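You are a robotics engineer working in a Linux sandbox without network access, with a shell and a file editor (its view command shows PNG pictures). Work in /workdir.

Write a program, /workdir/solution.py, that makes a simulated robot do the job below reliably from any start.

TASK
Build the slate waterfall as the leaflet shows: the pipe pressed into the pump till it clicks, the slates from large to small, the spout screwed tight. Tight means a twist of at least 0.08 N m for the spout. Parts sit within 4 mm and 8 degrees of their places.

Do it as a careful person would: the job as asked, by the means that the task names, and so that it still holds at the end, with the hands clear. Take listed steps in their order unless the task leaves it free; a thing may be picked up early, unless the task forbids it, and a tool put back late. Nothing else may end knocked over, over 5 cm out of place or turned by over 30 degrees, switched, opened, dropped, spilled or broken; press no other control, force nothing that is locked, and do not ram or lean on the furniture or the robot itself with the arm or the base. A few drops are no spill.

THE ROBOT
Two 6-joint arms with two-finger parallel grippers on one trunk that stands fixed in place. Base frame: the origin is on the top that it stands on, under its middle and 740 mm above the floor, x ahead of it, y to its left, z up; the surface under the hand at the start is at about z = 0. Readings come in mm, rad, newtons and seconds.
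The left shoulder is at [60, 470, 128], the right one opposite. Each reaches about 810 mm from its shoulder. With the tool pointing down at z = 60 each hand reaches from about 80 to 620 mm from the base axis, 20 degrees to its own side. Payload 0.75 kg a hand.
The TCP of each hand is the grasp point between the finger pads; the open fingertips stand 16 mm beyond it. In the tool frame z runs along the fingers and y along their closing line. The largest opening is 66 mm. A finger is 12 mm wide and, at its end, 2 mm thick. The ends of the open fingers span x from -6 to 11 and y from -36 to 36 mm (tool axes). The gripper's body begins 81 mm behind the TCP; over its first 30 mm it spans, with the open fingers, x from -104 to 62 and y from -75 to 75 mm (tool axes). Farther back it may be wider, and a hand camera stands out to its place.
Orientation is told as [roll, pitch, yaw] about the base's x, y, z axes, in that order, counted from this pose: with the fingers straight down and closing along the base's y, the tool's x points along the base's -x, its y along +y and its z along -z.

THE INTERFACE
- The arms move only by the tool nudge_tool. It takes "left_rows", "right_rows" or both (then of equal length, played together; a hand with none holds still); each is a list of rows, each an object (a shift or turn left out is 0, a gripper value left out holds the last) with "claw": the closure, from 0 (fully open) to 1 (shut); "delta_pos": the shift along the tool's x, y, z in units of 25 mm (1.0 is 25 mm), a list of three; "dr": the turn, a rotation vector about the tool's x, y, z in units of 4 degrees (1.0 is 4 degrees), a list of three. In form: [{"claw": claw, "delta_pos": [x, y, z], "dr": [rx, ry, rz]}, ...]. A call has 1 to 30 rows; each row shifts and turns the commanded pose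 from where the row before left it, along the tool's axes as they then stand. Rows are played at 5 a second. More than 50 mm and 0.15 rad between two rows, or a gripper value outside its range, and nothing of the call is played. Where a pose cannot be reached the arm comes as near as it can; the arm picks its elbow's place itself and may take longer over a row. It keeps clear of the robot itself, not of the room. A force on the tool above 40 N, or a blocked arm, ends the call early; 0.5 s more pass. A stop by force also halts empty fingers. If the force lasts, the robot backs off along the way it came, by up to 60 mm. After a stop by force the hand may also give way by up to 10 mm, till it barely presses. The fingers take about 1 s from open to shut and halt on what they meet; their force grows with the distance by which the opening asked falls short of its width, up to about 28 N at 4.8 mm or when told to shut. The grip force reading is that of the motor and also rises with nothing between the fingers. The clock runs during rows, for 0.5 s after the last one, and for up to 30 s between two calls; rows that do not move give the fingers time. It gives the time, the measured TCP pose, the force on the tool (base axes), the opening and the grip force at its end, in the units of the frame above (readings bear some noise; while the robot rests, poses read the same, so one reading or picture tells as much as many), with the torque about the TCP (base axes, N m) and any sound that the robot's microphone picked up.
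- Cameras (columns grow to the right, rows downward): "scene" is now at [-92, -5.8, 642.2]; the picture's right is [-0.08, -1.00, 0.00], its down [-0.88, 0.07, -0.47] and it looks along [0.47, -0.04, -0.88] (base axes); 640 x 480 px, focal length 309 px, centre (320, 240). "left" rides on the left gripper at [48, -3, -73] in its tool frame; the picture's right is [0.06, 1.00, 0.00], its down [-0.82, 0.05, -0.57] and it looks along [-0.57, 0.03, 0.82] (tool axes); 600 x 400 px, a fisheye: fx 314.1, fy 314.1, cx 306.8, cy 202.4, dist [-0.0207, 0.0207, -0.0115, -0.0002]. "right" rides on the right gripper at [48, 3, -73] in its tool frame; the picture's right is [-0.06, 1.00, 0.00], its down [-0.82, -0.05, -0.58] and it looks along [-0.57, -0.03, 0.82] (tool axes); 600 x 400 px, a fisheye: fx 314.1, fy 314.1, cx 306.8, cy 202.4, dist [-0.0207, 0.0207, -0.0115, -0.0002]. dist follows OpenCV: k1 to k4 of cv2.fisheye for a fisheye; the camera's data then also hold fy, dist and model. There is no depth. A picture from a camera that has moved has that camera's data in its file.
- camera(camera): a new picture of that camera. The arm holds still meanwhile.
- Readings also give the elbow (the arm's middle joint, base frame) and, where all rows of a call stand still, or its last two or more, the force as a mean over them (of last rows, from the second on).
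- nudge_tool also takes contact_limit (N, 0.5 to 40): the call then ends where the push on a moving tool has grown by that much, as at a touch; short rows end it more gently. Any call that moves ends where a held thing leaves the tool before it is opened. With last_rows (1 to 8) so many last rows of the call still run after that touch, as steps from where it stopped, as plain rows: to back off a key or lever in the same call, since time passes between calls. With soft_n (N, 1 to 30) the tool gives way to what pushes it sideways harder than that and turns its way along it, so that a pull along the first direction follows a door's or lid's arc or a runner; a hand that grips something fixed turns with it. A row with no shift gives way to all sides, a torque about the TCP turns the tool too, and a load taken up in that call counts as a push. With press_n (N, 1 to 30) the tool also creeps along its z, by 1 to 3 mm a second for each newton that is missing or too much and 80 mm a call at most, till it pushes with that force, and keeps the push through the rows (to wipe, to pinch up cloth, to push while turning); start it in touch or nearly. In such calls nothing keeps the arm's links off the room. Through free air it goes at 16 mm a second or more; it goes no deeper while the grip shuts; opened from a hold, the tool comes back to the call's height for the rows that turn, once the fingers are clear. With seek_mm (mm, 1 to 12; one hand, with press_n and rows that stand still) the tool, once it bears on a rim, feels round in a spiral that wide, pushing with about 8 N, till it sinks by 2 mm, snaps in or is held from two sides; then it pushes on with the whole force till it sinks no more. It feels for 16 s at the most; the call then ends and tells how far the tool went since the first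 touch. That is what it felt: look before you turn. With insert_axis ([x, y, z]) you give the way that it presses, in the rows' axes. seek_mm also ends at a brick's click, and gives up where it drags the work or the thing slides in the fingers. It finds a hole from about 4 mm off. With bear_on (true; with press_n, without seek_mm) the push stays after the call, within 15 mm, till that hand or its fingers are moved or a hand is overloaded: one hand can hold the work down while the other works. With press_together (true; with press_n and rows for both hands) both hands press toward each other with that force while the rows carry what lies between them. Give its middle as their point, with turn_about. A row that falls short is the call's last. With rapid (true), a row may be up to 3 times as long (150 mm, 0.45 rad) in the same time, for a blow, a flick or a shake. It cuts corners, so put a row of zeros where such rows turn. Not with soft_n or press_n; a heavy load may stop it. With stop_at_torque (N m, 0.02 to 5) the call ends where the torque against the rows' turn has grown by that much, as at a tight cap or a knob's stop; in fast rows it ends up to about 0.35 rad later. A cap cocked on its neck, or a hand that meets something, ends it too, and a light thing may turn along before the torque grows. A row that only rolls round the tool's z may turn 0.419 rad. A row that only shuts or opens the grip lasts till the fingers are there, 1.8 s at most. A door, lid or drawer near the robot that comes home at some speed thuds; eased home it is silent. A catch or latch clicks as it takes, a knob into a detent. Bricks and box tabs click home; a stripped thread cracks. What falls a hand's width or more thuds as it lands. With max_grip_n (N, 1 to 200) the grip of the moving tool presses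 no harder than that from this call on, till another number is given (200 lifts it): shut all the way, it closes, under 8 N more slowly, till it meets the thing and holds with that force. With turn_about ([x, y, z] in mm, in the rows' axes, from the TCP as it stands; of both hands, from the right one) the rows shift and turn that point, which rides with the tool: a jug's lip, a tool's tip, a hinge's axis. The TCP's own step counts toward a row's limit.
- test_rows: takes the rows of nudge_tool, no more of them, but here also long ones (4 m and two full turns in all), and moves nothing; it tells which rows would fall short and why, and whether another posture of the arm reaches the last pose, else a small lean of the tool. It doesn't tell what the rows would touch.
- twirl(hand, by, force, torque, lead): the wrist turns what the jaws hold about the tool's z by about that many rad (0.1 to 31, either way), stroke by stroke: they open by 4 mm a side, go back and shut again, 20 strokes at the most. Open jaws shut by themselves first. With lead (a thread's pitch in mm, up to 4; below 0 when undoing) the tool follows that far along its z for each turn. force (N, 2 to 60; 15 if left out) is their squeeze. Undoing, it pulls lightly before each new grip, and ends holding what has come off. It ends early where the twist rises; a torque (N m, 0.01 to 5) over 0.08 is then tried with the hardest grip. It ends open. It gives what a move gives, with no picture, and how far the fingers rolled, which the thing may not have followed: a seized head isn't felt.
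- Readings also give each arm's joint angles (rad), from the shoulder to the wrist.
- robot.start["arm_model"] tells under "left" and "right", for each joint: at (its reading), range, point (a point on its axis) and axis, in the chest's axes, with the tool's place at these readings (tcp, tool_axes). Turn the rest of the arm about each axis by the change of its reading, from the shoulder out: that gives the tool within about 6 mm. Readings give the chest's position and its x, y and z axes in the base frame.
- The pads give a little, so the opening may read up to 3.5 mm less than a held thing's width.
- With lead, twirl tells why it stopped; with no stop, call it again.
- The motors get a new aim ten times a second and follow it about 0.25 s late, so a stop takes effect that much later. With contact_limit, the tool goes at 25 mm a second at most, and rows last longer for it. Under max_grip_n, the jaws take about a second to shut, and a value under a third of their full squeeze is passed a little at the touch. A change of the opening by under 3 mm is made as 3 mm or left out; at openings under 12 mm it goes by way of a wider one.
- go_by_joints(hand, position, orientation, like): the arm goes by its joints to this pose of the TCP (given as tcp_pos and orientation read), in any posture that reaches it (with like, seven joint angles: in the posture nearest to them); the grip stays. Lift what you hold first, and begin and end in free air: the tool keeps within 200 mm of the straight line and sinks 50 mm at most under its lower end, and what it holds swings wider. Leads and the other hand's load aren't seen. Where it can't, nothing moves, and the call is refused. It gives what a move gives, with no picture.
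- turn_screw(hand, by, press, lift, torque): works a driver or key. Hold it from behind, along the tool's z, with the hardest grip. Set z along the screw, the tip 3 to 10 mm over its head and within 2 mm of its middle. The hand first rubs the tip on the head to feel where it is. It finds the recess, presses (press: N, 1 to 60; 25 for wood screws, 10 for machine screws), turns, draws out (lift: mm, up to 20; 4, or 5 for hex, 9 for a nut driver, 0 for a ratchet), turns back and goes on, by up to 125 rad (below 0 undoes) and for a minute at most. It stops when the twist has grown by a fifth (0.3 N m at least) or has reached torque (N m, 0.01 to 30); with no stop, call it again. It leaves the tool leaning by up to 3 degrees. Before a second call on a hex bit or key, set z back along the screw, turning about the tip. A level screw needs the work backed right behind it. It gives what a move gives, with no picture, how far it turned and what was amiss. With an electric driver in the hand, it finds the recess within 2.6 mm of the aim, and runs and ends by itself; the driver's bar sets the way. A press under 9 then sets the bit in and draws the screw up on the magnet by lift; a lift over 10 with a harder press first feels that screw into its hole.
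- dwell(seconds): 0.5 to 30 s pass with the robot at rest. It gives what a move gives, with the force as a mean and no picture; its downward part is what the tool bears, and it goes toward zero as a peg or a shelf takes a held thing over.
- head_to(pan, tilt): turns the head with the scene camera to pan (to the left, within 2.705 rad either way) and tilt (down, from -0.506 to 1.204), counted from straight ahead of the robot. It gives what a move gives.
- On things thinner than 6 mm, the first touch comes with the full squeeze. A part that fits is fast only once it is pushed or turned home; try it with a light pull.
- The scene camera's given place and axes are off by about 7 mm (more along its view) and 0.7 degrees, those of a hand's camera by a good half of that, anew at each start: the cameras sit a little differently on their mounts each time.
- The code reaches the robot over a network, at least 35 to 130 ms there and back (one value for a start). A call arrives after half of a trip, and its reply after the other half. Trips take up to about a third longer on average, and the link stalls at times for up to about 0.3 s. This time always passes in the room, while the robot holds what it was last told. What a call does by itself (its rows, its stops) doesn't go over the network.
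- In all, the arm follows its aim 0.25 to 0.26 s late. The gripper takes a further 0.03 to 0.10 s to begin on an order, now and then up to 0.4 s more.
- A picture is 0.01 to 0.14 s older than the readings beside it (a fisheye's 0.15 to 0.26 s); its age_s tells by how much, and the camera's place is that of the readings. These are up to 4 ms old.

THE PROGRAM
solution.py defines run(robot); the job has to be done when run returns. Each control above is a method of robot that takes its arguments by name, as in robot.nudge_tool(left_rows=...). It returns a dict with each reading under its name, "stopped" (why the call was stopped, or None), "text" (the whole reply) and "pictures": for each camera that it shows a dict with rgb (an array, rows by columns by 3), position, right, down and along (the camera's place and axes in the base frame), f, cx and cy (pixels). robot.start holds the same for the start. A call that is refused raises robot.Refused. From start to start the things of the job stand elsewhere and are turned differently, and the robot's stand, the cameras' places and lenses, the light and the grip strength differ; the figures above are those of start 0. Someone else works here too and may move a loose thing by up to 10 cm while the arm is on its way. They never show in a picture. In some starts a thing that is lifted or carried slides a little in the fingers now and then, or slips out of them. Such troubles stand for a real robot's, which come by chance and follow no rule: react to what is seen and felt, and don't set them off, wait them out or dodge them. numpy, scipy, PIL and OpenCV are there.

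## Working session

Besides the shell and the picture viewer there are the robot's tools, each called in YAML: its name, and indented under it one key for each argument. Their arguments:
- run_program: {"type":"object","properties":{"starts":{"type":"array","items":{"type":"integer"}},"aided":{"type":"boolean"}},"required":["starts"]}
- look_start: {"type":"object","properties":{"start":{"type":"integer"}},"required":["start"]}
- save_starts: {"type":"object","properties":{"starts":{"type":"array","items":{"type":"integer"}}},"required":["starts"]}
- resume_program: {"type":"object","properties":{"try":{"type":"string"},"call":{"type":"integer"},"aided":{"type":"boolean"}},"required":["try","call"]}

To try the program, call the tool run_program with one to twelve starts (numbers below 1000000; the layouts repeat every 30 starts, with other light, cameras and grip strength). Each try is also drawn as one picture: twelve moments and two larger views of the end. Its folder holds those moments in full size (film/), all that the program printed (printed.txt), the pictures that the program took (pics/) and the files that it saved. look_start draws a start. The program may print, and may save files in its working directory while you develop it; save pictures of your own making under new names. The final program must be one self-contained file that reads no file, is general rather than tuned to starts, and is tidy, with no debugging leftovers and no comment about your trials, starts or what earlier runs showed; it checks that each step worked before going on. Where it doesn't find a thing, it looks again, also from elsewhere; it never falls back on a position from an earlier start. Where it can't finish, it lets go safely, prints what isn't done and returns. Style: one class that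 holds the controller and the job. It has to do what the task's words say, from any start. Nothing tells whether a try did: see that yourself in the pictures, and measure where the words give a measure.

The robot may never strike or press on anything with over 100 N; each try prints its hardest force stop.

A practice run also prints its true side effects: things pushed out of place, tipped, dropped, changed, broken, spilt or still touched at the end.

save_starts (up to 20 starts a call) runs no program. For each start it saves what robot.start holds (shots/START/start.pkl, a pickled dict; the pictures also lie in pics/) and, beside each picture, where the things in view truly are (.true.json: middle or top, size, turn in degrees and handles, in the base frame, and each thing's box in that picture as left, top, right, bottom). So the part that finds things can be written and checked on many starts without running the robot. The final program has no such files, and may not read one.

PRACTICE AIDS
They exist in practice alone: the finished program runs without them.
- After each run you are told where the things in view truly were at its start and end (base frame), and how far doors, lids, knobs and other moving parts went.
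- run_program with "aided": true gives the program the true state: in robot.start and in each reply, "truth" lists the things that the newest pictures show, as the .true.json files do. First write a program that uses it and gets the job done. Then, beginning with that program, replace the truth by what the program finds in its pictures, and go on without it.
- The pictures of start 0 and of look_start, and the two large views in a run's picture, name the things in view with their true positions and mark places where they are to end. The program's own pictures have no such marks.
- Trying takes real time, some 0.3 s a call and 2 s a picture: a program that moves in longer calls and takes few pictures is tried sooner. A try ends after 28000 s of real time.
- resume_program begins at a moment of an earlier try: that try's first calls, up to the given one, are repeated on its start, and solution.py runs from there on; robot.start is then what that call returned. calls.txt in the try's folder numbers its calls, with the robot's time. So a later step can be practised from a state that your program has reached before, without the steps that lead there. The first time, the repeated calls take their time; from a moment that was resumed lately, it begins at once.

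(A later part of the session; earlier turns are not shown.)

```bash
cd /workdir && sed -n 555,830p src/g_job.py; cat dev/exp3.py
```

```text
            raise RuntimeError(f"the {thing.kind} isn't where it was")
        thing.pose = result.pose
        start = thing.pose @ stance
        self.set_opening(hand, grip.opening)
        for rise in (40, 30, 22, 15, 9, 4, 0):
            miss = self.steer(hand, shifted(start @ grip.pose, rise * UP), (2.5, 0, 11))
            if miss[2] > 4 and arm.force[2] > 7:
                raise RuntimeError(f"the fingers met something on their way to the {thing.kind}")
        self.set_opening(hand, 0, max_grip_n=HOLDS[thing.kind].squeeze)
        self.note(self.robot.dwell(seconds=0.7))
        if not grip.width - 7 < arm.opening < grip.width + 4:
            raise RuntimeError(f"the fingers didn't get the {thing.kind}")
        held = inverse(self.tool(hand)) @ start
        held[1, 3] = 0
        arm.held = Record(kind=thing.kind, pose=held, width=arm.opening, grip=grip, support=None)
        self.forget(thing)
        self.slide(hand, shifted(self.tool(hand), (TRAVEL_HEIGHT - start[2, 3]) * UP))
        self.check_hold(hand)

    def check_hold(self, hand):
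        """Sees that the part is still in the fingers, and how it lies there: it may have slid, or swung between them."""
        arm = self.arms[hand]
        held, shape = arm.held, SHAPES.get(f"held {arm.held.kind}", SHAPES[arm.held.kind])
        if arm.opening < held.width - 5:
            raise RuntimeError(f"the {held.kind} has slipped out of the fingers")
        view = self.picture(hand)
        tool, screens = self.tool(hand), self.screens(None)

        def fitted(pose, looseness=1.0, reaches=(10, 7, 5, 3, 2, 2)):
            spread = np.array([2, 2, 2, 0.05, 0.05, 0 if shape.round else 0.05]) * looseness
            return fit([view], shape, tool @ pose, spread, reaches, screens)

        best = fitted(held.pose) if held.support is None else fitted(held.pose, 0.03, (2, 2))
        usual = held.support or 0.75
        for slip in SLIPS if best.support < usual - 0.15 else ():
            result = fitted(slip @ held.pose)
            if result.support > max(best.support + 0.08, usual - 0.15) and result.seen > 0.6 * best.seen:
                best = result
        if best.support > usual - 0.2:
            held.pose, held.support = inverse(tool) @ best.pose, min(best.support, 0.9)
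        return view

    def held_pose(self, hand):
        return self.tool(hand) @ self.arms[hand].held.pose

    def check_guide(self, hand, view, guide):
        """Corrects the pose of what the held part is to go on or into, if enough of it shows past that part."""
        shape = SHAPES[guide.kind]
        screens = self.screens(guide) + boxes_of(Record(kind=self.arms[hand].held.kind, pose=self.held_pose(hand)))
        result = fit([view], shape, guide.pose, [1, 1, 0.5, 0, 0, 0 if shape.round else 0.01], (6, 4, 3, 2, 2), screens)
        if len(result.matches[0].agree) > 25 and result.support > 0.55:
            guide.pose = result.pose

    def steer_held(self, hand, pose):
        held = self.arms[hand].held
        return self.steer(hand, pose @ inverse(held.pose), held.pose[:3, 3])

    def lower(self, hand, course, heights):
        """Lowers the held part through these heights along `course`, which gives its pose at each.
        Tells whether it has come to bear on something."""
        arm, least = self.arms[hand], math.inf
        for height in heights:
            least = min(least + 0.5, arm.force[2])
            behind = self.steer_held(hand, course(height))[2]
            if behind > (2.2 if arm.force[2] > least + 5 else 3.6):
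                return True
        return False

    def centre(self, hand, pose):
        """Corrects the held part's place in free air, till it is right."""
        for _ in range(4):
            if norm(self.steer_held(hand, pose)[:2]) < 0.7:
                break

    def press(self, hand, force, rows, **options):
        """Pushes the held part straight down. Returns the reply's text."""
        arm = self.arms[hand]
        reply = self.note(self.robot.nudge_tool(**{f"{hand}_rows": [{}] * rows}, press_n=force,
                                                insert_axis=(self.tool(hand)[:3, :3].T @ -UP).tolist(), **options))
        arm.aim = arm.q + lead(hand, arm.q)
        self.rezero(hand)
        return reply["text"]

    def push(self, hand, pose, force):
        """Pushes the held part straight down toward a pose, for a moment. Tells whether it clicked."""
        arm = self.arms[hand]
        goal = self.joints_for(hand, pose @ inverse(arm.held.pose))
        if goal is None:
            raise RuntimeError(f"the {hand} arm can't reach its goal")
        give = force * thrust(hand, goal, arm.held.pose[:3, 3])
        firm, slack = goal + lead(hand, goal, way_of(give)) + give, goal + lead(hand, goal)
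        reply = self.play(hand, [*np.linspace(arm.aim, firm, 6)[1:], firm, firm, firm, *np.linspace(firm, slack, 4)[1:]])
        return "click" in reply["text"]

    def let_go(self, hand, top):
        """Opens the fingers a little and draws the hand straight up, till it is as if the part stood at `top`."""
        arm = self.arms[hand]
        thing = Record(kind=arm.held.kind, pose=self.held_pose(hand), score=2.0, support=0.0)
        self.set_opening(hand, arm.held.width + 16)
        arm.held = None
        self.slide(hand, shifted(self.tool(hand), (top - thing.pose[2, 3]) * UP))
        return thing

    def carry(self, hand, pose):
        arm = self.arms[hand]
        if not self.travel(hand, self.joints_for(hand, pose @ inverse(arm.held.pose))):
            raise RuntimeError(f"the {hand} arm finds no way with the {arm.held.kind}")
        self.begin_steering(hand)
        return self.check_hold(hand)

    def put_down(self, hand, pose):
        """Sets the held part on the table, where it becomes a loose thing."""
        def course(height):
            return shifted(pose, height * UP)

        self.carry(hand, course(TRAVEL_HEIGHT))
        self.slide(hand, course(30) @ inverse(self.arms[hand].held.pose))
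        self.lower(hand, course, [20, 12, 6, 2, -1, -4])
        thing = self.let_go(hand, TRAVEL_HEIGHT)
        thing.pose = upright(*thing.pose[:2, 3], 0, yaw_of(thing.pose))
        self.hints.append(thing)
        self.sort_hints()

    def enter(self, hand, course, entry):
        """Taps the held part at the opening of its guide, a little aside each time, till it goes in."""
        for offset in ENTRY_OFFSETS:
            def aside(height):
                return shifted(course(height), offset)

            self.centre(hand, aside(entry + 2.5))
            self.lower(hand, aside, entry - np.array([0.5, 3, 5.5, 8]))
            if self.held_pose(hand)[2, 3] < entry - 4.5:
                return True
            self.steer_held(hand, aside(entry + 7))
        return False

    def insert(self, hand, step, goal):
        """Takes the held part from just over its guide down to its seat. Tells whether it got there."""
        def course(height):
            pose = shifted(goal, (height - goal[2, 3]) * UP)
            return self.on_pipe(pose) if step.guide == "pipe" else pose

        seat = goal[2, 3]
        self.lower(hand, course, step.entry + np.array([20, 14, 9, 5]))
        if not self.enter(hand, course, step.entry):
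            return False
        self.check_hold(hand)
        pose = self.held_pose(hand)
        if pose[2, 3] > step.entry - 4 or tilt_of(pose) > 0.06:
            return False
        self.lower(hand, course, [height for height in np.r_[np.arange(step.entry - 12, seat + 3, -5), seat + 1, seat - 2, seat - 5]
                                  if height < pose[2, 3]])
        self.check_hold(hand)
        pose = self.held_pose(hand)
        if step.kind == "deck" and (pose[2, 3] > seat + 2.5 or tilt_of(pose) > 0.03):
            self.press(hand, 5, 3, seek_mm=3)
            self.check_hold(hand)
            pose = self.held_pose(hand)
        return pose[2, 3] < seat + (6 if step.kind in ("pipe", "spout") else 2.5) and tilt_of(pose) < 0.06

    def press_home(self, hand):
        """Takes the pipe by its stud, so that the fingertips bear on its shoulder, and pushes till it clicks."""
        arm, pipe = self.arms[hand], self.held_pose(hand)
        tool = pipe @ make_grip("stud", 0, arm.held.grip.lean).pose
        self.set_opening(hand, 22)
        self.slide(hand, shifted(tool, 5 * UP))
        self.begin_steering(hand)
        for rise in (2, 0):
            self.steer(hand, shifted(tool, rise * UP))
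        self.set_opening(hand, 0, max_grip_n=10)
        arm.held.pose, arm.held.width = inverse(self.tool(hand)) @ pipe, arm.opening
        return any(self.push(hand, shifted(pipe, -4 * UP), force) for force in (8, 12, 16, 20, 25, 30))

    def place(self, hand, step):
        arm, top = self.arms[hand], self.hover_height(step)
        goal = self.best_place(hand, step, arm.held.grip)[1]
        view = self.carry(hand, shifted(goal, (top - goal[2, 3]) * UP))
        for attempt in range(3):
            if self.held_pose(hand)[2, 3] > step.entry + 45 or attempt:
                self.slide(hand, shifted(goal, (step.entry + 30 - goal[2, 3]) * UP) @ inverse(arm.held.pose))
                view = self.check_hold(hand)
            self.check_guide(hand, view, self.part(step.guide))
            goal = min(stances(step.kind, self.goal(step)), key=lambda pose: abs(wrap(yaw_of(pose) - yaw_of(goal))))
            if self.insert(hand, step, goal):
                break
            self.slide(hand, shifted(self.tool(hand), (step.entry + 25 - self.held_pose(hand)[2, 3]) * UP))
            self.begin_steering(hand)
        else:
            raise RuntimeError(f"the {step.kind} doesn't go into its place")
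        if step.kind == "pipe":
            self.press_home(hand)
        if step.kind == "spout":
            self.note(self.robot.twirl(hand=hand, by=31, force=15, torque=0.12, lead=1.5))
            arm.aim = arm.q + lead(hand, arm.q)
        self.built.append(self.let_go(hand, top))
        self.sort_hints()

    def recover(self):
        """Brings the hands straight up into free air. A part that has left the fingers is looked for below them."""
        for hand, arm in self.arms.items():
            if arm.held and arm.opening < arm.held.width - 5:
                spot = (self.tool(hand) @ arm.held.pose)[:2, 3]
                self.hints.append(Record(kind=arm.held.kind, pose=upright(*spot), score=3.0))
                self.sort_hints()
                arm.held = None
            if not arm.parked:
                if arm.held is None:
                    self.set_opening(hand, arm.opening + 12)
                for _ in range(8):
                    if self.clearance(hand, arm.q, self.obstacles()[len(FIXTURES):], self.balls(hand), CLUTTER_HEIGHT)[0] < 12:
                        self.slide(hand, shifted(self.tool(hand), 30 * UP))
                self.rezero(hand)

    def fetch(self, step):
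        """Takes the step's part in a hand that can place it, by way of a spot on the table if need be."""
        for _ in range(5):
            thing = self.find(step.kind)
            plan = self.plan_direct(thing, step)
            direct = plan is not None and plan.cost < 7
            if not direct:
                relay = self.plan_relay(thing, step)
                direct = plan is not None and (relay is None or plan.cost < relay.cost + 2)
                plan = plan if direct else relay
            if plan is None:
                raise RuntimeError(f"no hand can take the {step.kind} to its place")
            if direct and self.sighted_by != plan.hand:
                self.inspect(plan.hand)
            if thing.view.hand != plan.hand and not self.confirm(plan.hand, thing):
                continue
            plan.start = self.best_pick(plan.hand, thing, plan.grip)[1]
            self.pick(thing, plan)
            if direct:
                return plan.hand
            self.put_down(plan.hand, plan.end)
        raise RuntimeError(f"the {step.kind} can't be brought to a hand")

    def fault(self, step, thing):
        """What is amiss with a part that has just been set in its place, or None."""
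        if thing.support < 0.45:
            return f"the {step.kind} isn't seen in its place"
        miss = min((inverse(goal) @ thing.pose for goal in stances(step.kind, self.goal(step))),
                   key=lambda pose: abs(yaw_of(pose)))
        if norm(miss[:2, 3]) > 3.5 or miss[2, 3] > 3 or abs(yaw_of(miss)) > 0.09 and not SHAPES[step.kind].round:
            return f"the {step.kind} sits off its place"
        return None

    def install(self, step):
        """Does one step of the leaflet and sees that it has worked; after trouble it tries again."""
        for attempt in range(6):
            try:
                hand = next((hand for hand in HANDS if self.arms[hand].held), None) or self.fetch(step)
                self.place(hand, step)
                self.inspect(hand)
                fault = self.fault(step, self.built[-1])
                if fault is None:
                    return
                raise SystemError(fault)
            except RuntimeError:
                if attempt == 5:
                    raise
                self.recover()

    def build(self):
        self.survey()
        self.basin = next(thing for thing in self.loose if thing.kind == "basin")
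        self.built.append(self.basin)
        self.forget(self.basin, ["basin"])
        self.inspect(self.nearer_hand(self.basin.pose[:3, 3]))
        for step in STEPS:
            self.install(step)
        for hand in HANDS:
            self.park(hand)


def run(robot):
    Builder(robot).build()

HOLDS["pipe"] = make_hold(29, 13, {0: 12}, leans=(41,))
def bear(s, hand, poses, force):
    arm = s.arms[hand]
    path = np.array([s.joints_for(hand, P @ inverse(arm.held.pose)) for P in poses])
    give = force * thrust(hand, path[0], arm.held.pose[:3, 3])
    way = way_of(np.diff(np.vstack([arm.q, path]), axis=0))
    s.play(hand, list(path + lead(hand, path, way) + give))
_place = Builder.place
def place(s, hand, step):
    if step.kind != "pipe": return _place(s, hand, step)
    arm, top = s.arms[hand], s.hover_height(step)
    goal = s.best_place(hand, step, arm.held.grip)[1]
    view = s.carry(hand, shifted(goal, (top - goal[2, 3]) * UP))
    rng = np.random.default_rng(1); out = []
    for trial, how in enumerate("ABC" * 6):
        s.slide(hand, shifted(goal, (step.entry + 14 - goal[2, 3]) * UP) @ inverse(arm.held.pose))
        s.begin_steering(hand)
        before = arm.held.pose; arm.held.support = None
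        view = s.check_hold(hand); s.check_guide(hand, view, s.part("pump"))
        d = inverse(before) @ arm.held.pose
        goal = min(stances(step.kind, s.goal(step)), key=lambda pose: abs(wrap(yaw_of(pose) - yaw_of(goal))))
        a = rng.uniform(0, 6.28); off = 0.7 * np.array([math.cos(a), math.sin(a), 0])
        at = lambda h, o=0: shifted(goal, (h - goal[2, 3]) * UP + off + o)
        z = lambda: s.held_pose(hand)[2, 3]
        rel = lambda: np.round(apply(inverse(goal), s.held_pose(hand)[:3, 3]) + (0, 0, goal[2, 3]), 1).tolist()
        log = [how, "swing %.1f" % math.degrees(to_rotvec(d[:3, :3])[1])]
        s.lower(hand, lambda h: at(h, 2.5 * s.tool(hand)[:3, 1] - off), [49, 45, 42.5, 40, 37.5]); log.append(rel())
        rim = apply(s.part("pump").pose, 34 * UP)[2]
        tool = s.tool(hand); foot = s.held_pose(hand); ray = foot[:3, 3] - (tool @ true_mount(arm.mount, arm.calibration))[:3, 3]
        fix = ray * (rim - foot[2, 3]) / ray[2]
        if norm(fix) < 5: arm.held.pose = inverse(tool) @ shifted(foot, fix)
        log += ["rim %.1f" % rim, rel()]
        side = tool[:3, 1] * (1, 1, 0); ahead = np.cross(side, UP); axis = -ahead
        T = lambda x, y, t, h=rim: make_pose(at(h, x * ahead + y * side)[:3, 3], from_rotvec(t * axis) @ goal[:3, :3])
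        if how in "AB":
            t = 0.055 * (how == "B")
            for xs in ((0, .3, .6, .9), (1.2, 1.6, 2.0, 1.4), (.7, 0, -.3, -.6), (-.9, -1.2, -1.6, -2.0), (-1.4, -.7, 0, 0.5)):
                if z() < rim - 1.8: break
                bear(s, hand, [T(x, y * sg, t) for x, sg in zip(xs, (-1, 1, -1, 1)) for y in (-1.5, -0.5, 0.5, 1.5, 2.5)], 4); log.append(rel())
        else:
            t = 0.09
            s.steer_held(hand, T(0, 0, 0, rim + 3)); s.steer_held(hand, T(0, -2.5, t, rim + 2))
            bear(s, hand, [T(0, y, t) for y in (-2.5, -2.5, -1.5, -0.5, 0.5, 1.5, 2)], 4); log.append(rel())
            for amp, t1, t2 in ((2, t, t), (3, t, t / 2), (3, t / 2, 0)):
                if z() < rim - 1.8: break
                bear(s, hand, [T(amp * math.sin(k * math.pi / 5), 2, tt) for k, tt in enumerate(np.linspace(t1, t2, 21))], 4); log.append(rel())
        if z() < rim - 1.5:
            s.steer_held(hand, T(0, 0, 0, z()))
        s.lower(hand, at, [z() - 2, z() - 4]); log += ["END", rel(), "t%.0f" % LOG.t]
        print(*log, file=open('exp.txt', 'a'))
        s.slide(hand, shifted(s.tool(hand), 14 * UP))
    raise SystemError("done")
Builder.place = place
```

```bash
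cd /workdir && cat src/b_edges.py && cat dev/hook.py && cat dev/ov.py && cat lg build.sh
```

```text
# ---------------------------------------------------------------- fitting the edges of a part to pictures
# A shape has a table of edge samples: point, tangent, the normals of the two faces that meet there,
# and how rough the edge is. Round parts also list the pieces of their profile (radius and height
# at both ends), whose flanks depend on the viewpoint.

def circle(diameter, centre=(0, 0), count=48):
    angles = np.arange(count) * 2 * math.pi / count
    return centre + diameter / 2 * np.c_[np.cos(angles), np.sin(angles)]


def rectangle(length, width):
    return np.array([(1, -1), (1, 1), (-1, 1), (-1, -1)]) * (length / 2, width / 2)


def oval(length, width):
    unit = circle(2, count=64)
    return np.sign(unit) * np.abs(unit) ** (2 / 3) * (length / 2, width / 2)


def loop(outline, z, face=1, rough=0.0):
    """Samples along an outline that runs anticlockwise round solid matter, or clockwise round a hole.
    It bounds a top (`face` 1) or an underside (-1)."""
    ring = np.vstack([outline, outline[:1]])
    along = np.r_[0, np.cumsum(norm(np.diff(ring, axis=0)))]
    count = int(4 * math.sqrt(along[-1]))
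    at = (np.arange(count) + 0.5) / count * along[-1]

    def point(s):
        return np.c_[np.interp(s, along, ring[:, 0]), np.interp(s, along, ring[:, 1]), np.full(count, z)]

    tangents = point(at + 0.3) - point(at - 0.3)
    tangents /= norm(tangents)[:, None]
    return np.c_[point(at), tangents, np.cross(tangents, UP), np.tile(np.r_[face * UP, rough], (count, 1))]


def hole(outline, z):
    return loop(outline[::-1], z)


def box_edges(length, width, height):
    outline = rectangle(length, width)
    corners = [[x, y, z, 0, 0, 1, np.sign(x), 0, 0, 0, np.sign(y), 0, 0]
               for x, y in outline for z in np.linspace(0, height, 10)[2:-1]]
    return np.vstack([loop(outline, height), loop(outline, 0, -1, rough=1.0)[::2], corners])


def flanks(profile, eye):
    """Samples along the outline of a round part as it is seen from `eye` (in its own frame)."""
    rows = []
    heading, distance = math.atan2(eye[1], eye[0]), norm(eye[:2]) + 1e-6
    for r0, z0, r1, z1 in profile:
        slope = (r1 - r0) / (z1 - z0)
        cosine = (r0 + slope * (eye[2] - z0)) / distance
        for side in (-1, 1) if abs(cosine) < 0.7 and distance * (z1 - z0) > 3 * abs(eye[2] - z0) else ():
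            angle = heading + side * math.acos(cosine)
            outward = np.array([math.cos(angle), math.sin(angle), 0])
            tangent = (outward * slope + UP) / math.hypot(slope, 1)
            for z in np.linspace(z0, z1, int(2 * math.sqrt(z1 - z0)) + 2)[1:-1]:
                rows.append(np.r_[outward * (r0 + slope * (z - z0)) + z * UP, tangent, outward, 0, 0, 0, 0])
    return np.array(rows).reshape(-1, 13)


def visible_edges(view, shape, pose):
    """The samples that face the camera, with their pixels and outward normals in the picture."""
    eye = apply(inverse(pose), view.pose[:3, 3])
    table = np.vstack([shape.edges, flanks(shape.profile, eye), *(shape.details if norm(eye) < 330 else ())])
    sight = eye - table[:, :3]
    sight /= norm(sight)[:, None]
    toward = np.c_[(sight * table[:, 6:9]).sum(1), (sight * table[:, 9:12]).sum(1)]
    crease = (toward.min(1) > 0.05) & (table[:, 11] == 1)
    shown = crease | (toward.max(1) > 0.05) & (toward.min(1) < 0) | ~table[:, 9:12].any(1)
    table, crease = table[shown], crease[shown]
    uv, ahead, outward = pixels(view, apply(pose, table[:, :3] + 0.2 * np.stack([0 * table[:, :3], table[:, 3:6],
                                                                               table[:, 6:9]])))
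    normals = (ahead - uv)[:, ::-1] * (1, -1) / (norm(ahead - uv)[:, None] + 1e-9)
    normals *= np.where(((outward - uv) * normals).sum(1) < 0, -1, 1)[:, None]
    return Record(points=table[:, :3], uv=uv, normals=normals, crease=crease,
                  outer=(table[:, :2] * table[:, 6:8]).sum(1) > 0,
                  slack=np.hypot(1, table[:, 12] * view.lens.fx / norm(eye - table[:, :3])))


def edge_field(view, sigma):
    """Direction (as a doubled angle) and distinctness (0 to 1) of the colour edges at one scale."""
    if sigma not in view.fields:
        image = blur(view.tones * np.float32([1, 0.8, 0.8]), sigma)
        du, dv = (cv2.Sobel(image, cv2.CV_32F, *order) / 8 for order in ((1, 0), (0, 1)))
        uu, vv, uv = (du * du).sum(2), (dv * dv).sum(2), (du * dv).sum(2)
        view.fields[sigma] = np.dstack([uu - vv, 2 * uv]) / (uu + vv + (0.06 / (sigma + 0.7)) ** 2)[..., None]
    return view.fields[sigma] * view.free[..., None]


def search(view, shape, pose, reach, turns=(0.0,), swing=False):
    """The pose, slid by up to `reach` in its own plane and turned by one of `turns`, whose edges match best.
    With `swing` it is swung about the camera instead, as when the camera's aim is in doubt."""
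    middle = apply(pose, shape.middle * UP)
    eye = make_pose(view.pose[:3, 3], facing(middle - view.pose[:3, 3]))
    distance = norm(middle - eye[:3, 3])

    def moved(x, y, angle):
        if swing:
            return eye @ make_pose(rotation=from_rotvec([x / distance, y / distance, angle])) @ inverse(eye) @ pose
        return pose @ upright(x, y, 0, angle)

    pixel = distance / view.lens.fx
    for stride, sigma, span in ((2 * pixel, 1.3, reach), (0.7 * pixel, 0.4, 3 * pixel)):
        steps = np.arange(-math.ceil(span / stride), math.ceil(span / stride) + 1) * stride
        grid = np.stack(np.meshgrid(steps, steps), -1).reshape(-1, 2)
        grid = grid[norm(grid) <= span + stride / 2]
        field, best = edge_field(view, sigma), (-2.0, pose)
        for angle in turns:
            edges = visible_edges(view, shape, moved(0, 0, angle))
            slide = np.stack([pixels(view, apply(moved(*axis, angle), edges.points)) - edges.uv for axis in np.eye(2)])
            doubled = np.c_[edges.normals[:, 0] ** 2 - edges.normals[:, 1] ** 2, 2 * edges.normals.prod(1)]
            scores = (sample(field, edges.uv + np.tensordot(grid, slide, 1)) * doubled).sum((1, 2)) / (len(doubled) + 1)
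            if scores.max() > best[0]:
                best = (scores.max(), moved(*grid[scores.argmax()], angle))
        pose = best[1]
        turns = np.array([-0.5, -0.25, 0, 0.25, 0.5]) * (turns[1] - turns[0]) if len(turns) > 1 else (0.0,)
    return pose


def foliage(view):
    return (view.tones[..., 1] < -0.08) & (view.tones[..., 2] < -0.3)


def match_edges(view, shape, pose, reach, screens):
    """Looks up to `reach` pixels across each sample for an edge. Brightness has to drop across a crease,
    and the shape's tint, if it has one, across its outline. `screens` are boxes that may hide samples."""
    edges = visible_edges(view, shape, pose)
    widest = reach + edges.slack.max(initial=1) - 1
    offsets = np.arange(-math.ceil(widest) - 1.5, widest + 2, 0.5)
    lines = edges.uv[:, None] + offsets[:, None] * edges.normals[:, None]
    free = view.free * ~foliage(view) if shape.leafy else view.free
    seen = sample(free, lines[:, np.abs(offsets) <= 2.5]).min(1) > 0.99
    seen &= ~screened(view.pose[:3, 3], apply(pose, edges.points), screens)
    along = edges.normals[:, None, ::-1] * (1, -1)
    colours = sum(sample(view.rgb, lines + side * along) for side in (-1, 0, 1)) / 3
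    drop = (colours[:, :-2] - colours[:, 2:]) / (colours.mean((1, 2))[:, None, None] + 25)
    strength = np.where(edges.crease[:, None] & shape.matt, drop.mean(2), norm(drop) / 1.7)
    if shape.tint is not None:
        strength = np.where((edges.outer & ~edges.crease)[:, None], drop @ shape.tint, strength)
    strength = strength * (sample(free, lines[:, 1:-1]) > 0.99)
    before, middle, after, offsets = strength[:, :-2], strength[:, 1:-1], strength[:, 2:], offsets[2:-2]
    share = offsets / (reach + edges.slack[:, None] - 1)
    peaks = np.where((middle > before) & (middle >= after) & (np.abs(share) <= 1), np.maximum(middle, 0), 0)
    best = np.arange(len(peaks)), (np.sqrt(peaks) * np.exp(-0.7 * share ** 2)).argmax(1)
    offset = offsets[best[1]] + np.clip(0.25 * (after - before)[best] / ((2 * middle - before - after)[best] + 1e-9),
                                        -0.5, 0.5)
    return Record(view=view, points=edges.points[seen], uv=(edges.uv + offset[:, None] * edges.normals)[seen],
                  normals=(edges.normals / edges.slack[:, None])[seen],
                  weight=np.clip((peaks[best] - 0.015) / 0.06, 0, 1)[seen], total=max(len(seen), 1))


def fit(views, shape, pose, spread, reaches=(3, 2, 2), screens=(), prior=None):
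    """Moves a pose till the shape's edges lie on those in the views. `spread` tells how far it is expected
    to shift along, and to turn about, the shape's axes at its middle; zero fixes that freedom.
    The result's support is the share of the unhidden samples that found their edge."""
    prior = pose if prior is None else prior
    centre = upright(0, 0, shape.middle)
    free = np.flatnonzero(spread)
    spread = np.asarray(spread, float)[free]

    def moved(change):
        full = np.zeros(6)
        full[free] = change * spread
        return prior @ centre @ make_pose(full[:3], from_rotvec(full[3:])) @ inverse(centre)

    def misfit(change):
        there = moved(change)
        return np.concatenate([((pixels(m.view, apply(there, m.points)) - m.uv) * m.normals).sum(1) for m in matches])

    start = inverse(prior @ centre) @ pose @ centre
    change = np.r_[start[:3, 3], to_rotvec(start[:3, :3])][free] / spread
    for reach in reaches:
        matches = [match_edges(view, shape, moved(change), reach, screens) for view in views]
        strength = np.concatenate([m.weight for m in matches])
        errors = misfit(change)
        slopes = np.stack([(misfit(change + 1e-3 * axis) - errors) * 1e3 for axis in np.eye(len(free))], 1)
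        step = np.zeros(len(free))
        for width in np.linspace(reach, max(0.3 * reach, 0.8), 4):
            weights = strength / (1 + ((errors + slopes @ step) / width) ** 2) ** 2 / max(1.0, width) ** 2
            normal = slopes.T @ (slopes * weights[:, None]) + np.eye(len(free))
            step = -np.linalg.solve(normal, slopes.T @ (weights * errors) + change)
        change = change + step
    agree = np.minimum(strength * 2, 1) * (np.abs(misfit(change)) < 1.0)
    for match, part in zip(matches, np.split(agree, np.cumsum([len(m.weight) for m in matches])[:-1])):
        match.agree = part
    doubt = np.zeros(6)
    doubt[free] = np.sqrt(np.diag(np.linalg.inv(normal))) * spread
    return Record(pose=moved(change), support=agree.sum() / (len(agree) + 2), doubt=doubt, matches=matches,
                  seen=len(agree) / sum(m.total for m in matches))


def hide(view, corners, margin=3):
    """Marks the convex body with these corners as hiding what lies behind it."""
    corners = np.asarray(corners, float)
    share = np.linspace(0, 1, 7)[:, None, None, None]
    points = apply(inverse(view.pose), (corners[:, None] * share + corners * (1 - share)).reshape(-1, 3))
    points = points[points[:, 2] > 0.15 * norm(points)]
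    if len(points):
        outline = cv2.convexHull(np.int32(np.round(project(view.lens, points))))
        cv2.fillConvexPoly(view.free, outline, 0)
        cv2.polylines(view.free, [outline], True, 0, 2 * margin + 1)


def prism(outline, bottom, top):
    return np.vstack([np.c_[outline, np.full(len(outline), z)] for z in (bottom, top)])




# ======== development hook (not part of the solution)
import pickle, traceback, time, functools
np.set_printoptions(precision=1, suppress=True, linewidth=200)
LOG = Record(steps=[], fits=[], views=[], job=None, t=0, truth={}, depth=0, pics=0, images={})
def pp(P): return "(%.1f %.1f %.1f y%.1f t%.1f)" % (*P[:3, 3], math.degrees(yaw_of(P)), math.degrees(tilt_of(P)))
LINES = []
def say(*a): LINES.append(" ".join(map(str, ("%4.0f" % LOG.t, *a))))
class Spy:
    def __init__(s, r): s.r = r; s.start = r.start; s.Refused = r.Refused
    def __getattr__(s, n):
        def f(**k):
            try: r = getattr(s.r, n)(**k)
            except s.r.Refused as e: say("REFUSED", n, e); raise
            LOG.t = r.get("time_s", LOG.t)
            if n == "camera": LOG.pics += 1; LOG.last = r["pictures"][k["camera"]]; LOG.truth = r.get("truth", [])
            extra = [l for l in r["text"].splitlines() if l and not l.startswith(("time_s", "left_", "right_", "chest", "head pan", "Picture", "picture", "left joints", "right joints", "stopped in"))]
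            if n in ("twirl",) or r.get("stopped") or "press_n" in k or any(w in r["text"] for w in ("sound", "short", "click", "thud")): say("REPLY", n, r.get("stopped"), extra)
            return r
        return f
_mv = make_view
def make_view(p):
    v = _mv(p); v.index = LOG.pics; LOG.images[v.index] = cv2.imencode('.jpg', np.asarray(p['rgb']), [1, 97, cv2.IMWRITE_JPEG_SAMPLING_FACTOR, cv2.IMWRITE_JPEG_SAMPLING_FACTOR_444])[1]; return v
_fit = fit
NAMES = {id(s): k for k, s in SHAPES.items()}
def fit(views, shape, pose, *a, **k):
    r = _fit(views, shape, pose, *a, **k)
    import sys
    who = sys._getframe(1).f_code.co_name
    if who not in ("detect", "stand_support") and (who != "sight_basin" or r.support > 0.75):
        LOG.fits.append(dict(who=who, kind=NAMES.get(id(shape), "?"), t=LOG.t, pose=r.pose, start=pose, support=r.support, seen=r.seen, tools={h: LOG.job.tool(h) for h in HANDS}, args=(a, k),
                             views=[(v.index, v.hand, v.pose.copy(), v.lens, m.uv.astype(np.float32), m.agree.astype(np.float16), np.packbits(v.free > 0.5)) for v, m in zip(views, r.matches)]))
        if who in ("measure", "pick", "check_guide") or who in VERBOSE:
            d = inverse(pose) @ r.pose
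            say("fit#%d" % (len(LOG.fits) - 1), who, NAMES.get(id(shape)), "sup %.2f seen %.2f" % (r.support, r.seen), "moved", d[:3, 3], np.degrees(to_rotvec(d[:3, :3])),
                *(["rel", pp(inverse(LOG.job.basin.pose) @ r.pose)] if who == "measure" else []))
    return r
VERBOSE = ()
def trace(name, before=None, after=None):
    f = getattr(Builder, name)
    def g(self, *a, **k):
        LOG.job = self
        if before: say(name, before(self, *a, **k))
        LOG.depth += 1
        try: r = f(self, *a, **k)
        except RuntimeError as e:
            if not getattr(e, "told", 0): e.told = 1; say("TROUBLE in", name, e)
            raise
        finally: LOG.depth -= 1
        if after: say(name, "->", after(self, r, *a, **k))
        return r
    setattr(Builder, name, g)
def tr(thing):
    T = [t for t in LOG.truth if norm(thing.pose[:2, 3] - t["centre"][:2]) < 20]
    return "".join(" true %s %s y%.0f" % (t["name"], t["centre"], t["yaw"]) for t in T[:1])
def plan_text(s, p, *a): return p and "%s lean %d w %d cost %.1f from %s to %s" % (p.hand, p.grip.lean, p.grip.width, p.cost, pp(p.start), pp(p.end))
trace("survey", None, lambda s, r: "leaflets " + str([l.pose[:2, 3] for l in s.leaflets]) + " " + " ".join("%s(%.0f,%.0f)%.2f" % (t.kind.split()[0], *t.pose[:2, 3], t.score) for t in s.loose))
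trace("confirm", None, lambda s, r, h, t: "%s %s %s %s %.2f #%d" % (r, h, t.kind, pp(t.pose), t.score, len(LOG.fits) - 1) + tr(t))
trace("inspect", None, lambda s, r, h: h + " basin " + pp(s.basin.pose) + tr(s.basin))
_inst = Builder.install
def install(s, st):
    if LOG.t > 4000: raise SystemError("too long")
    return _inst(s, st)
_rec = Builder.recover
def recover(s):
    LOG.rec = getattr(LOG, "rec", 0) + 1
    if LOG.rec > MAXREC: raise SystemError("too many recoveries")
    return _rec(s)
MAXREC = 2
Builder.recover = recover
trace("plan_direct", None, None) ; trace("plan_relay", None, plan_text)
trace("pick", lambda s, t, p: t.kind + " " + plan_text(s, p), lambda s, r, t, p: "width %.1f" % s.arms[p.hand].opening)
trace("install", lambda s, st: "======== " + st.kind)
trace("put_down", lambda s, h, p: pp(p)); trace("place", lambda s, h, st: h); trace("recover", lambda s: ""); trace("fetch")
_steer = Builder.steer
STEPLOG = []
def steer(s, h, pose, point=(0, 0, 0), **k):
    a = s.arms[h]; rec = dict(t=LOG.t, hand=h, aim0=a.aim.copy(), q0=a.q.copy(), wanted=s.joints_for(h, pose), held=a.held and a.held.kind, trim=a.trim.copy())
    r = _steer(s, h, pose, point, **k); rec.update(aim=a.aim.copy(), q=a.q.copy(), miss=r, force=a.force); LOG.steps.append(rec); STEPLOG.append("%.0f:%.1f,%.1f,%.1f|%.0f" % (apply(pose, point)[2], *r, s.arms[h].force[2])); return r
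Builder.steer = steer
def flush(s, r, *a, **k):
    t = " ".join(STEPLOG if len(STEPLOG) < 14 else STEPLOG[2:9] + [".."] + STEPLOG[-5:]); STEPLOG.clear(); return ("CONTACT " if r else "") + t
trace("press", None, lambda s, r, h, f, n, **k: "%s %s F%s" % (f, pp(s.held_pose(h)), s.arms[h].force))
trace("push", None, lambda s, r, h, P, f: "%s %s %s F%s w%.1f" % (r, f, pp(s.held_pose(h)), s.arms[h].force, s.arms[h].opening))
trace("lower", None, flush); trace("centre", None, flush)
trace("insert", None, lambda s, r, h, st, g: "%s rel %s" % (r, pp(inverse(g) @ s.held_pose(h))))
def _hold_text(s, r, h):
    d = inverse(LOG.before) @ s.arms[h].held.pose
    return "#%d sup %.2f moved %s %s at %s w%.1f" % (len(LOG.fits) - 1, s.arms[h].held.support or 0, d[:3, 3], np.degrees(to_rotvec(d[:3, :3])), pp(s.held_pose(h)), s.arms[h].opening)
_ch = Builder.check_hold
def check_hold(s, h):
    LOG.before = s.arms[h].held.pose; return _ch(s, h)
Builder.check_hold = check_hold
trace("check_hold", None, _hold_text)
_so = Builder.set_opening
def set_opening(s, h, w, **k):
    if STEPLOG: say("steps", flush(s, None))
    return _so(s, h, w, **k)
Builder.set_opening = set_opening
_adjust = adjust
def adjust(S, c):
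    r = _adjust(S, c); LOG.rms = r; return r
_cal = Builder.calibrate
def calibrate(s, h):
    had = bool(s.arms[h].sightings); _cal(s, h)
    if not had: say("calibrated", h, np.round(LOG.rms, 2).tolist(), np.degrees(s.arms[h].calibration[:6]), s.arms[h].calibration[6:9])
Builder.calibrate = calibrate
_run = run
def run(robot):
    t0 = time.process_time()
    try: _run(Spy(robot))
    except Exception as e: print(repr(e) if isinstance(e, (RuntimeError, SystemError)) else traceback.format_exc()[-700:])
    pickle.dump((LOG.fits, LOG.images), open("fits.pkl", "wb")); pickle.dump(LOG.steps, open("steps.pkl", "wb")); open("log.txt", "w").write("\n".join(LINES) + "\n"); print("END t=%.0f cpu=%.0f pics=%d" % (LOG.t, time.process_time() - t0, LOG.pics))
from lib import *
def load(run):
    return pickle.load(open(glob.glob(f'/workdir/runs/{run}*/fits.pkl')[0],'rb'))
def mkview(I,v):
    idx,hand,pose,lens,uv,agree,free=v; rgb=blur(cv2.imdecode(I[idx],1).astype(np.float32),0.7)
    return Record(lens=lens,pose=pose,rgb=rgb,tones=tones(rgb),free=np.unpackbits(free).reshape(rgb.shape[:2]).astype(np.float32),hand=hand,fields={})
def tile(I,f,v,size=420,full=False,pose=None):
    V=mkview(I,v); sh=SHAPES[f['kind']]; pose=f['pose'] if pose is None else pose; e=visible_edges(V,sh,pose).uv
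    e=e[(e[:,0]>0)&(e[:,0]<600)&(e[:,1]>0)&(e[:,1]<400)]
    c,r=((300,200),300) if full or not len(e) else ((e.max(0)+e.min(0))/2,max(np.ptp(e,axis=0).max()/2+15,40))
    sc=size/2/r; im=cv2.resize(np.uint8(255*np.clip(V.rgb[:,:,::-1]/255,0,1)**.75*(0.7+0.3*V.free[...,None])),None,fx=sc,fy=sc,interpolation=cv2.INTER_CUBIC)
    P=lambda p:(int(((p[0]+.5)*sc-.5)*16),int(((p[1]+.5)*sc-.5)*16))
    for p in e: cv2.circle(im,P(p),14,(0,0,255),-1,cv2.LINE_AA,4)
    for p,a in zip(v[4],v[5]):
        if a>.3: cv2.circle(im,P(p),12,(0,255,0),-1,cv2.LINE_AA,4)
    im=cv2.copyMakeBorder(im,size,size,size,size,cv2.BORDER_CONSTANT); im=cv2.getRectSubPix(im,(size,size),(float(c[0]*sc+size),float(c[1]*sc+size)))
    im=np.ascontiguousarray(im[::-1,::-1]) if V.lens.dist is not None else im
    cv2.putText(im,f"{f['n']} {f['who']} {f['kind']} {f['support']:.2f}",(4,14),0,.45,(0,255,255)); return im
if __name__=='__main__':
    ims=[]
    for a in sys.argv[1:]:
        if '_' in a: F,I=load(a); continue
        n=int(a.rstrip('f')); f=F[n]; f['n']=n
        ims+=[tile(I,f,v,full=a.endswith('f')) for v in f['views']]
    mont(ims,min(len(ims),4 if len(ims)>6 else 3),'/workdir/view/a.png')
#!/bin/bash
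# lg run [pattern]
grep -E "${2:-.}" /workdir/runs/$1*/log.txt | cut -c1-${W:-330}
#!/bin/bash
cd /workdir; cat src/[a-z]_*.py > solution.py; [ "$1" = final ] || cat dev/hook.py >> solution.py; python3 -c "import solution"
```

```bash
cd /workdir && cat src/f_space.py src/d_find.py; ls runs | tail -5; ls runs/$(ls runs | tail -1)
```

```text
# ---------------------------------------------------------------- free space
# The arms are rows of balls (x, y, z, radius); everything else is a box, rounded by some radius.

FINGER_BALLS = np.array([(-3.5, 1, 14, 2), (3.5, 1, 14, 2), (0, 2, 6, 6), (0, 4, -6, 8), (0, 7, -22, 12),
                         (0, 10, -42, 17), (0, 12, -62, 22)], float)
HAND_BALLS = np.array([(1, y, -102, 25) for y in (-54, -27, 0, 27, 54)] +
                      [(51, 0, -78, 16), (38, 0, -100, 14), (-30, 0, -107, 25), (-56, 0, -116, 26), (-80, 0, -125, 28), (-48, 0, -145, 22),
                       (0, 0, -145, 34), (0, 0, -195, 38)], float)


def make_box(pose, size, rounding=0.0):
    """A box that stands on the origin of `pose`."""
    return np.r_[inverse(pose @ upright(0, 0, size[2] / 2))[:3].ravel(), np.array(size) / 2 - rounding, rounding]


def make_post(x, y, diameter, top, bottom=0.0):
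    rounding = 0.3 * min(diameter, top - bottom)
    return make_box(upright(x, y, bottom), (diameter, diameter, top - bottom), rounding)


def hand_balls(opening):
    finger = FINGER_BALLS + (0, opening / 2, 0, 0)
    return np.vstack([finger, finger * (1, -1, 1, 1), HAND_BALLS])


def arm_balls(hand, q, balls):
    """The balls of a whole arm (hand's `balls` first) for a stack of true joint vectors."""
    elbow, wrist, tcp, axes = chain(hand, np.atleast_2d(q))
    forearm = wrist[:, None] + (elbow - wrist)[:, None] * np.linspace(0.15, 1, 6)[:, None]
    centres = np.concatenate([tcp[:, None] + np.einsum("nij,kj->nki", axes, balls[:, :3]), forearm], 1)
    return centres, np.r_[balls[:, 3], [38] * 6]


def gaps(centres, radii, boxes):
    """For each ball, its distance from the nearest box."""
    least = np.full(centres.shape[:-1], 1e3)
    for box in boxes:
        frame = box[:12].reshape(3, 4)
        beyond = np.abs(centres @ frame[:, :3].T + frame[:, 3]) - box[12:15]
        least = np.minimum(least, norm(np.maximum(beyond, 0)) + np.minimum(beyond.max(-1), 0) - box[15])
    return least - radii




def screened(eye, points, boxes):
    """For each point, whether a box stands between it and the eye."""
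    hidden = np.zeros(len(points), bool)
    for box in boxes:
        frame, half = box[:12].reshape(3, 4), box[12:15] + 0.8 * box[15] - 0.5
        start = frame[:, :3] @ eye + frame[:, 3]
        way = (points - eye) @ frame[:, :3].T + 1e-9
        near, far = np.sort([(-half - start) / way, (half - start) / way], axis=0)
        hidden |= np.maximum(near.max(1), 0) < np.minimum(far.min(1), 1)
    return hidden


def boxes_of(thing, in_stand=False):
    kind, pose, size = thing.kind, thing.pose, SHAPES[thing.kind].size
    if kind == "basin":
        return [make_box(pose @ upright(x, y), (length, width, 56)) for side in (-1, 1)
                for x, y, length, width in ((107.5 * side, 0, 5, 160), (0, 77.5 * side, 220, 5))]
    if kind == "deck":
        return [make_box(pose, (208, 148, 6)), make_box(pose, (28, 28, 21), 7)]
    if kind == "leaflet":
        return [make_box(pose @ make_pose(rotation=turn(1, math.radians(30))) @ upright(75, 0), (150, 440, 310))]
    stand = [make_post(*pose[:2, 3], 60, 30)] if kind == "pipe" and in_stand else []
    return [make_box(pose, size, 0.45 * min(size) if kind == "pipe" else 0.25 * min(size) * SHAPES[kind].round)] + stand


def balls_of(kind, pose):
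    """Points all over a part, as balls without a radius."""
    size = np.array(SHAPES[kind].size, float)
    steps = [np.linspace(0, side, int(side // 30) + 2) for side in size]
    points = np.stack(np.meshgrid(*steps), -1).reshape(-1, 3) - size * (0.5, 0.5, 0)
    return np.c_[apply(pose, points), np.zeros(len(points))]


FINGER_CORNERS = np.array([(-1, 0, 16), (8, 0, 16), (8, 2.5, 16), (-17, 3, -35), (29, 1, -52), (31, 28, -55),
                           (-22, 7, -81), (31, 40, -75)], float)
FIXTURES = [make_post(0, 0, 110, 30), make_post(-70, 0, 160, 700), make_box(upright(820, 0), (200, 3000, 1500)),
            *(make_post(*SHOULDER[hand][:2], *size) for hand in HANDS for size in ((205, 20), (130, 150)))]


def hide_robot(view, arms):
    """Marks what the robot itself hides in a view."""
    hide(view, prism(circle(100, count=8), 0, 12))
    cube = prism(rectangle(1.6, 1.6), -0.8, 0.8)
    for hand, arm in arms.items():
        hide(view, prism(circle(190, SHOULDER[hand][:2] - (12, 0), 8), 0, 15), 1)
        hide(view, prism(circle(120, SHOULDER[hand][:2], 8), 0, 100), 1)
        if hand != view.hand:
            q = arm.q + joint_errors(arm.q, arm.calibration)
            (centres,), radii = arm_balls(hand, q, hand_balls(arm.opening))
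            hide(view, np.vstack([end + 30 * cube for end in (SHOULDER[hand], chain(hand, q)[0])]))
            for centre, radius in zip(centres, radii):
                hide(view, centre + (radius + 5) * cube)
# ---------------------------------------------------------------- finding parts on the table

TABLE = np.array([(-20.0, -660.0), (700.0, 780.0)])


def table_grid(spacing, corners=TABLE):
    steps = [np.arange(low, high, spacing) for low, high in np.transpose(corners)]
    return level(np.stack(np.meshgrid(*steps), -1).reshape(-1, 2), 0)


def beside_table(view):
    """The picture's tones less those of the bare table."""
    uv = pixels(view, table_grid(8, [(-40, -600), (650, 650)]))
    seen = sample(view.tones, uv)[sample(view.free, uv) > 0.99]
    tan = seen[(seen[:, 1] > 0.05) & (seen[:, 2] < -0.03)]
    return view.tones - (np.median(tan, 0) if len(tan) > 20 else (4.8, 0.2, -0.3)).astype(np.float32)


def likeness(contrast, shape):
    """For each pixel, how well (0 to 1) it has the shape's colour."""
    best = np.zeros(contrast.shape[:2], np.float32)
    for colour in shape.colours:
        strength = float(norm(colour))
        along = contrast[..., 1:] @ colour / strength ** 2
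        across = contrast[..., 1:] @ (colour[::-1] * np.float32([1, -1])) / strength
        hue = np.exp(-(across / (0.04 + 0.22 * strength * np.clip(along, 0.5, 1.5))) ** 2)
        best = np.maximum(best, np.clip(np.minimum(2 * along - 0.4, 5 - 2 * along), 0, 1) * hue)
    return best * ((contrast[..., 0] > shape.shade[0]) & (contrast[..., 0] < shape.shade[1]))


def colour_share(view, alike, points):
    """The mean likeness over the unhidden points (the last axis but one); little in view counts against it."""
    uv = pixels(view, points)
    shown = sample(view.free, uv)
    return (sample(alike, uv) * shown).sum(-1) / np.maximum(shown.sum(-1), 0.5 * shown.shape[-1])


def slide_spread(shape, shift=4.0, swivel=0.08):
    return [shift, shift, 0, 0, 0, 0 if shape.round else swivel]


def detect(view, kind, corners=TABLE, most=8):
    """Places where a part of this kind may stand, each with a score of its colour and its edges."""
    shape, base = SHAPES[kind], upright(0, 0, 5 if kind == "pipe" else 0)
    alike = likeness(beside_table(view), shape)
    spacing = np.clip(shape.size[1] / 5, 4, 16)
    grid = table_grid(spacing, corners)
    grid = grid[sample(cv2.dilate(blur(alike * view.free, 1), np.ones((9, 9))),
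                       pixels(view, grid + shape.patch[0] * (1 if kind == "leaflet" else UP))) > 0.15]
    yaws = [0] if shape.round else np.radians([-8, 0, 8] if kind == "leaflet" else np.arange(0, 180, 15))
    response = np.array([colour_share(view, alike, grid[:, None] + apply(upright(0, 0, 0, yaw), shape.patch)) -
                         colour_share(view, alike, grid[:, None] + apply(upright(0, 0, 0, yaw), shape.fringe)) * 0.6
                         for yaw in yaws])
    best, found = response.max(0, initial=0), []
    while len(found) < most and best.max(initial=0) > 0.2:
        at = best.argmax()
        best[norm(grid - grid[at]) < max(0.6 * shape.size[1], 20)] = 0
        pose = upright(*grid[at], yaws[response[:, at].argmax()]) @ base
        pose = search(view, shape, pose, 6 + 1.5 * spacing, (0,) if shape.round else np.radians(np.arange(-12, 13, 4)))
        result = fit([view], shape, pose, slide_spread(shape))
        found.append(Record(kind=kind, pose=result.pose, score=rate(view, kind, result, alike)))
    return sorted(found, key=lambda thing: -thing.score)


def rate(view, kind, result, alike):
    """How well (0 to 1) a fitted part agrees with the picture in edges and colour."""
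    shape = SHAPES[kind]
    colour = colour_share(view, alike, apply(result.pose, shape.patch))
    colour -= 0.5 * colour_share(view, alike, apply(result.pose, shape.fringe))
    return result.support * min(1, 0.5 + result.seen * 0.7) * np.clip((0.6 if view.hand else 0.35) + colour, 0, 1)


def stand_support(view, pipe_pose):
    """How well the pipe's stand shows under a pipe."""
    shape = SHAPES["stand"]
    pose = search(view, shape, upright(*pipe_pose[:2, 3]), 8, np.radians(np.arange(0, 90, 10)))
    return fit([view], shape, pose, slide_spread(shape)).support


def gather(views, kind, corners=TABLE):
    """Candidates from several views, each scored by all of the views that show its place."""
    found = [(view, hint) for view in views for hint in detect(view, kind, corners)]
    for view, hint in found if kind == "pipe" else ():
        hint.score *= 0.4 + 0.6 * stand_support(view, hint.pose)
    hints = []
    for _, hint in sorted(found, key=lambda pair: -pair[1].score):
        if all(apart(hint, other) > 20 for other in hints):
            scores = [max([other.score for source, other in found if source is view and apart(hint, other) <= 20],
                          default=0.2) for view in views if sample(view.free, pixels(view, hint.pose[:3, 3])) > 0.99]
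            hints.append(Record(kind=kind, pose=hint.pose, score=(hint.score + np.mean(scores or [0.2])) / 2))
    return hints


def apart(thing, other):
    return norm(thing.pose[:2, 3] - other.pose[:2, 3])


def overlap(thing, other):
    """Whether the middle of one thing lies within, or right at, the other."""
    return any((np.abs(apply(inverse(a.pose), b.pose[:3, 3])[:2]) < np.array(SHAPES[a.kind].size[:2]) / 2 + 5).all()
               for a, b in ((thing, other), (other, thing)))


def clutter(view):
    """For each pixel, how unlike (0 to 1) the bare table it is, in the light or in a shadow."""
    contrast = beside_table(view)
    tinted = np.hypot(contrast[..., 1], contrast[..., 2]) / 0.1 - 1
    return np.clip(np.maximum(tinted, np.abs(contrast[..., 0] + 0.2) / 0.2 - 2.5), 0, 1) * view.free
031_start60
032_start60
033_start60
034_start60
035_start60
calls.txt
exp.txt
film
film.png
fits.pkl
log.txt
pics
printed.txt
solution.py
steps.pkl
```

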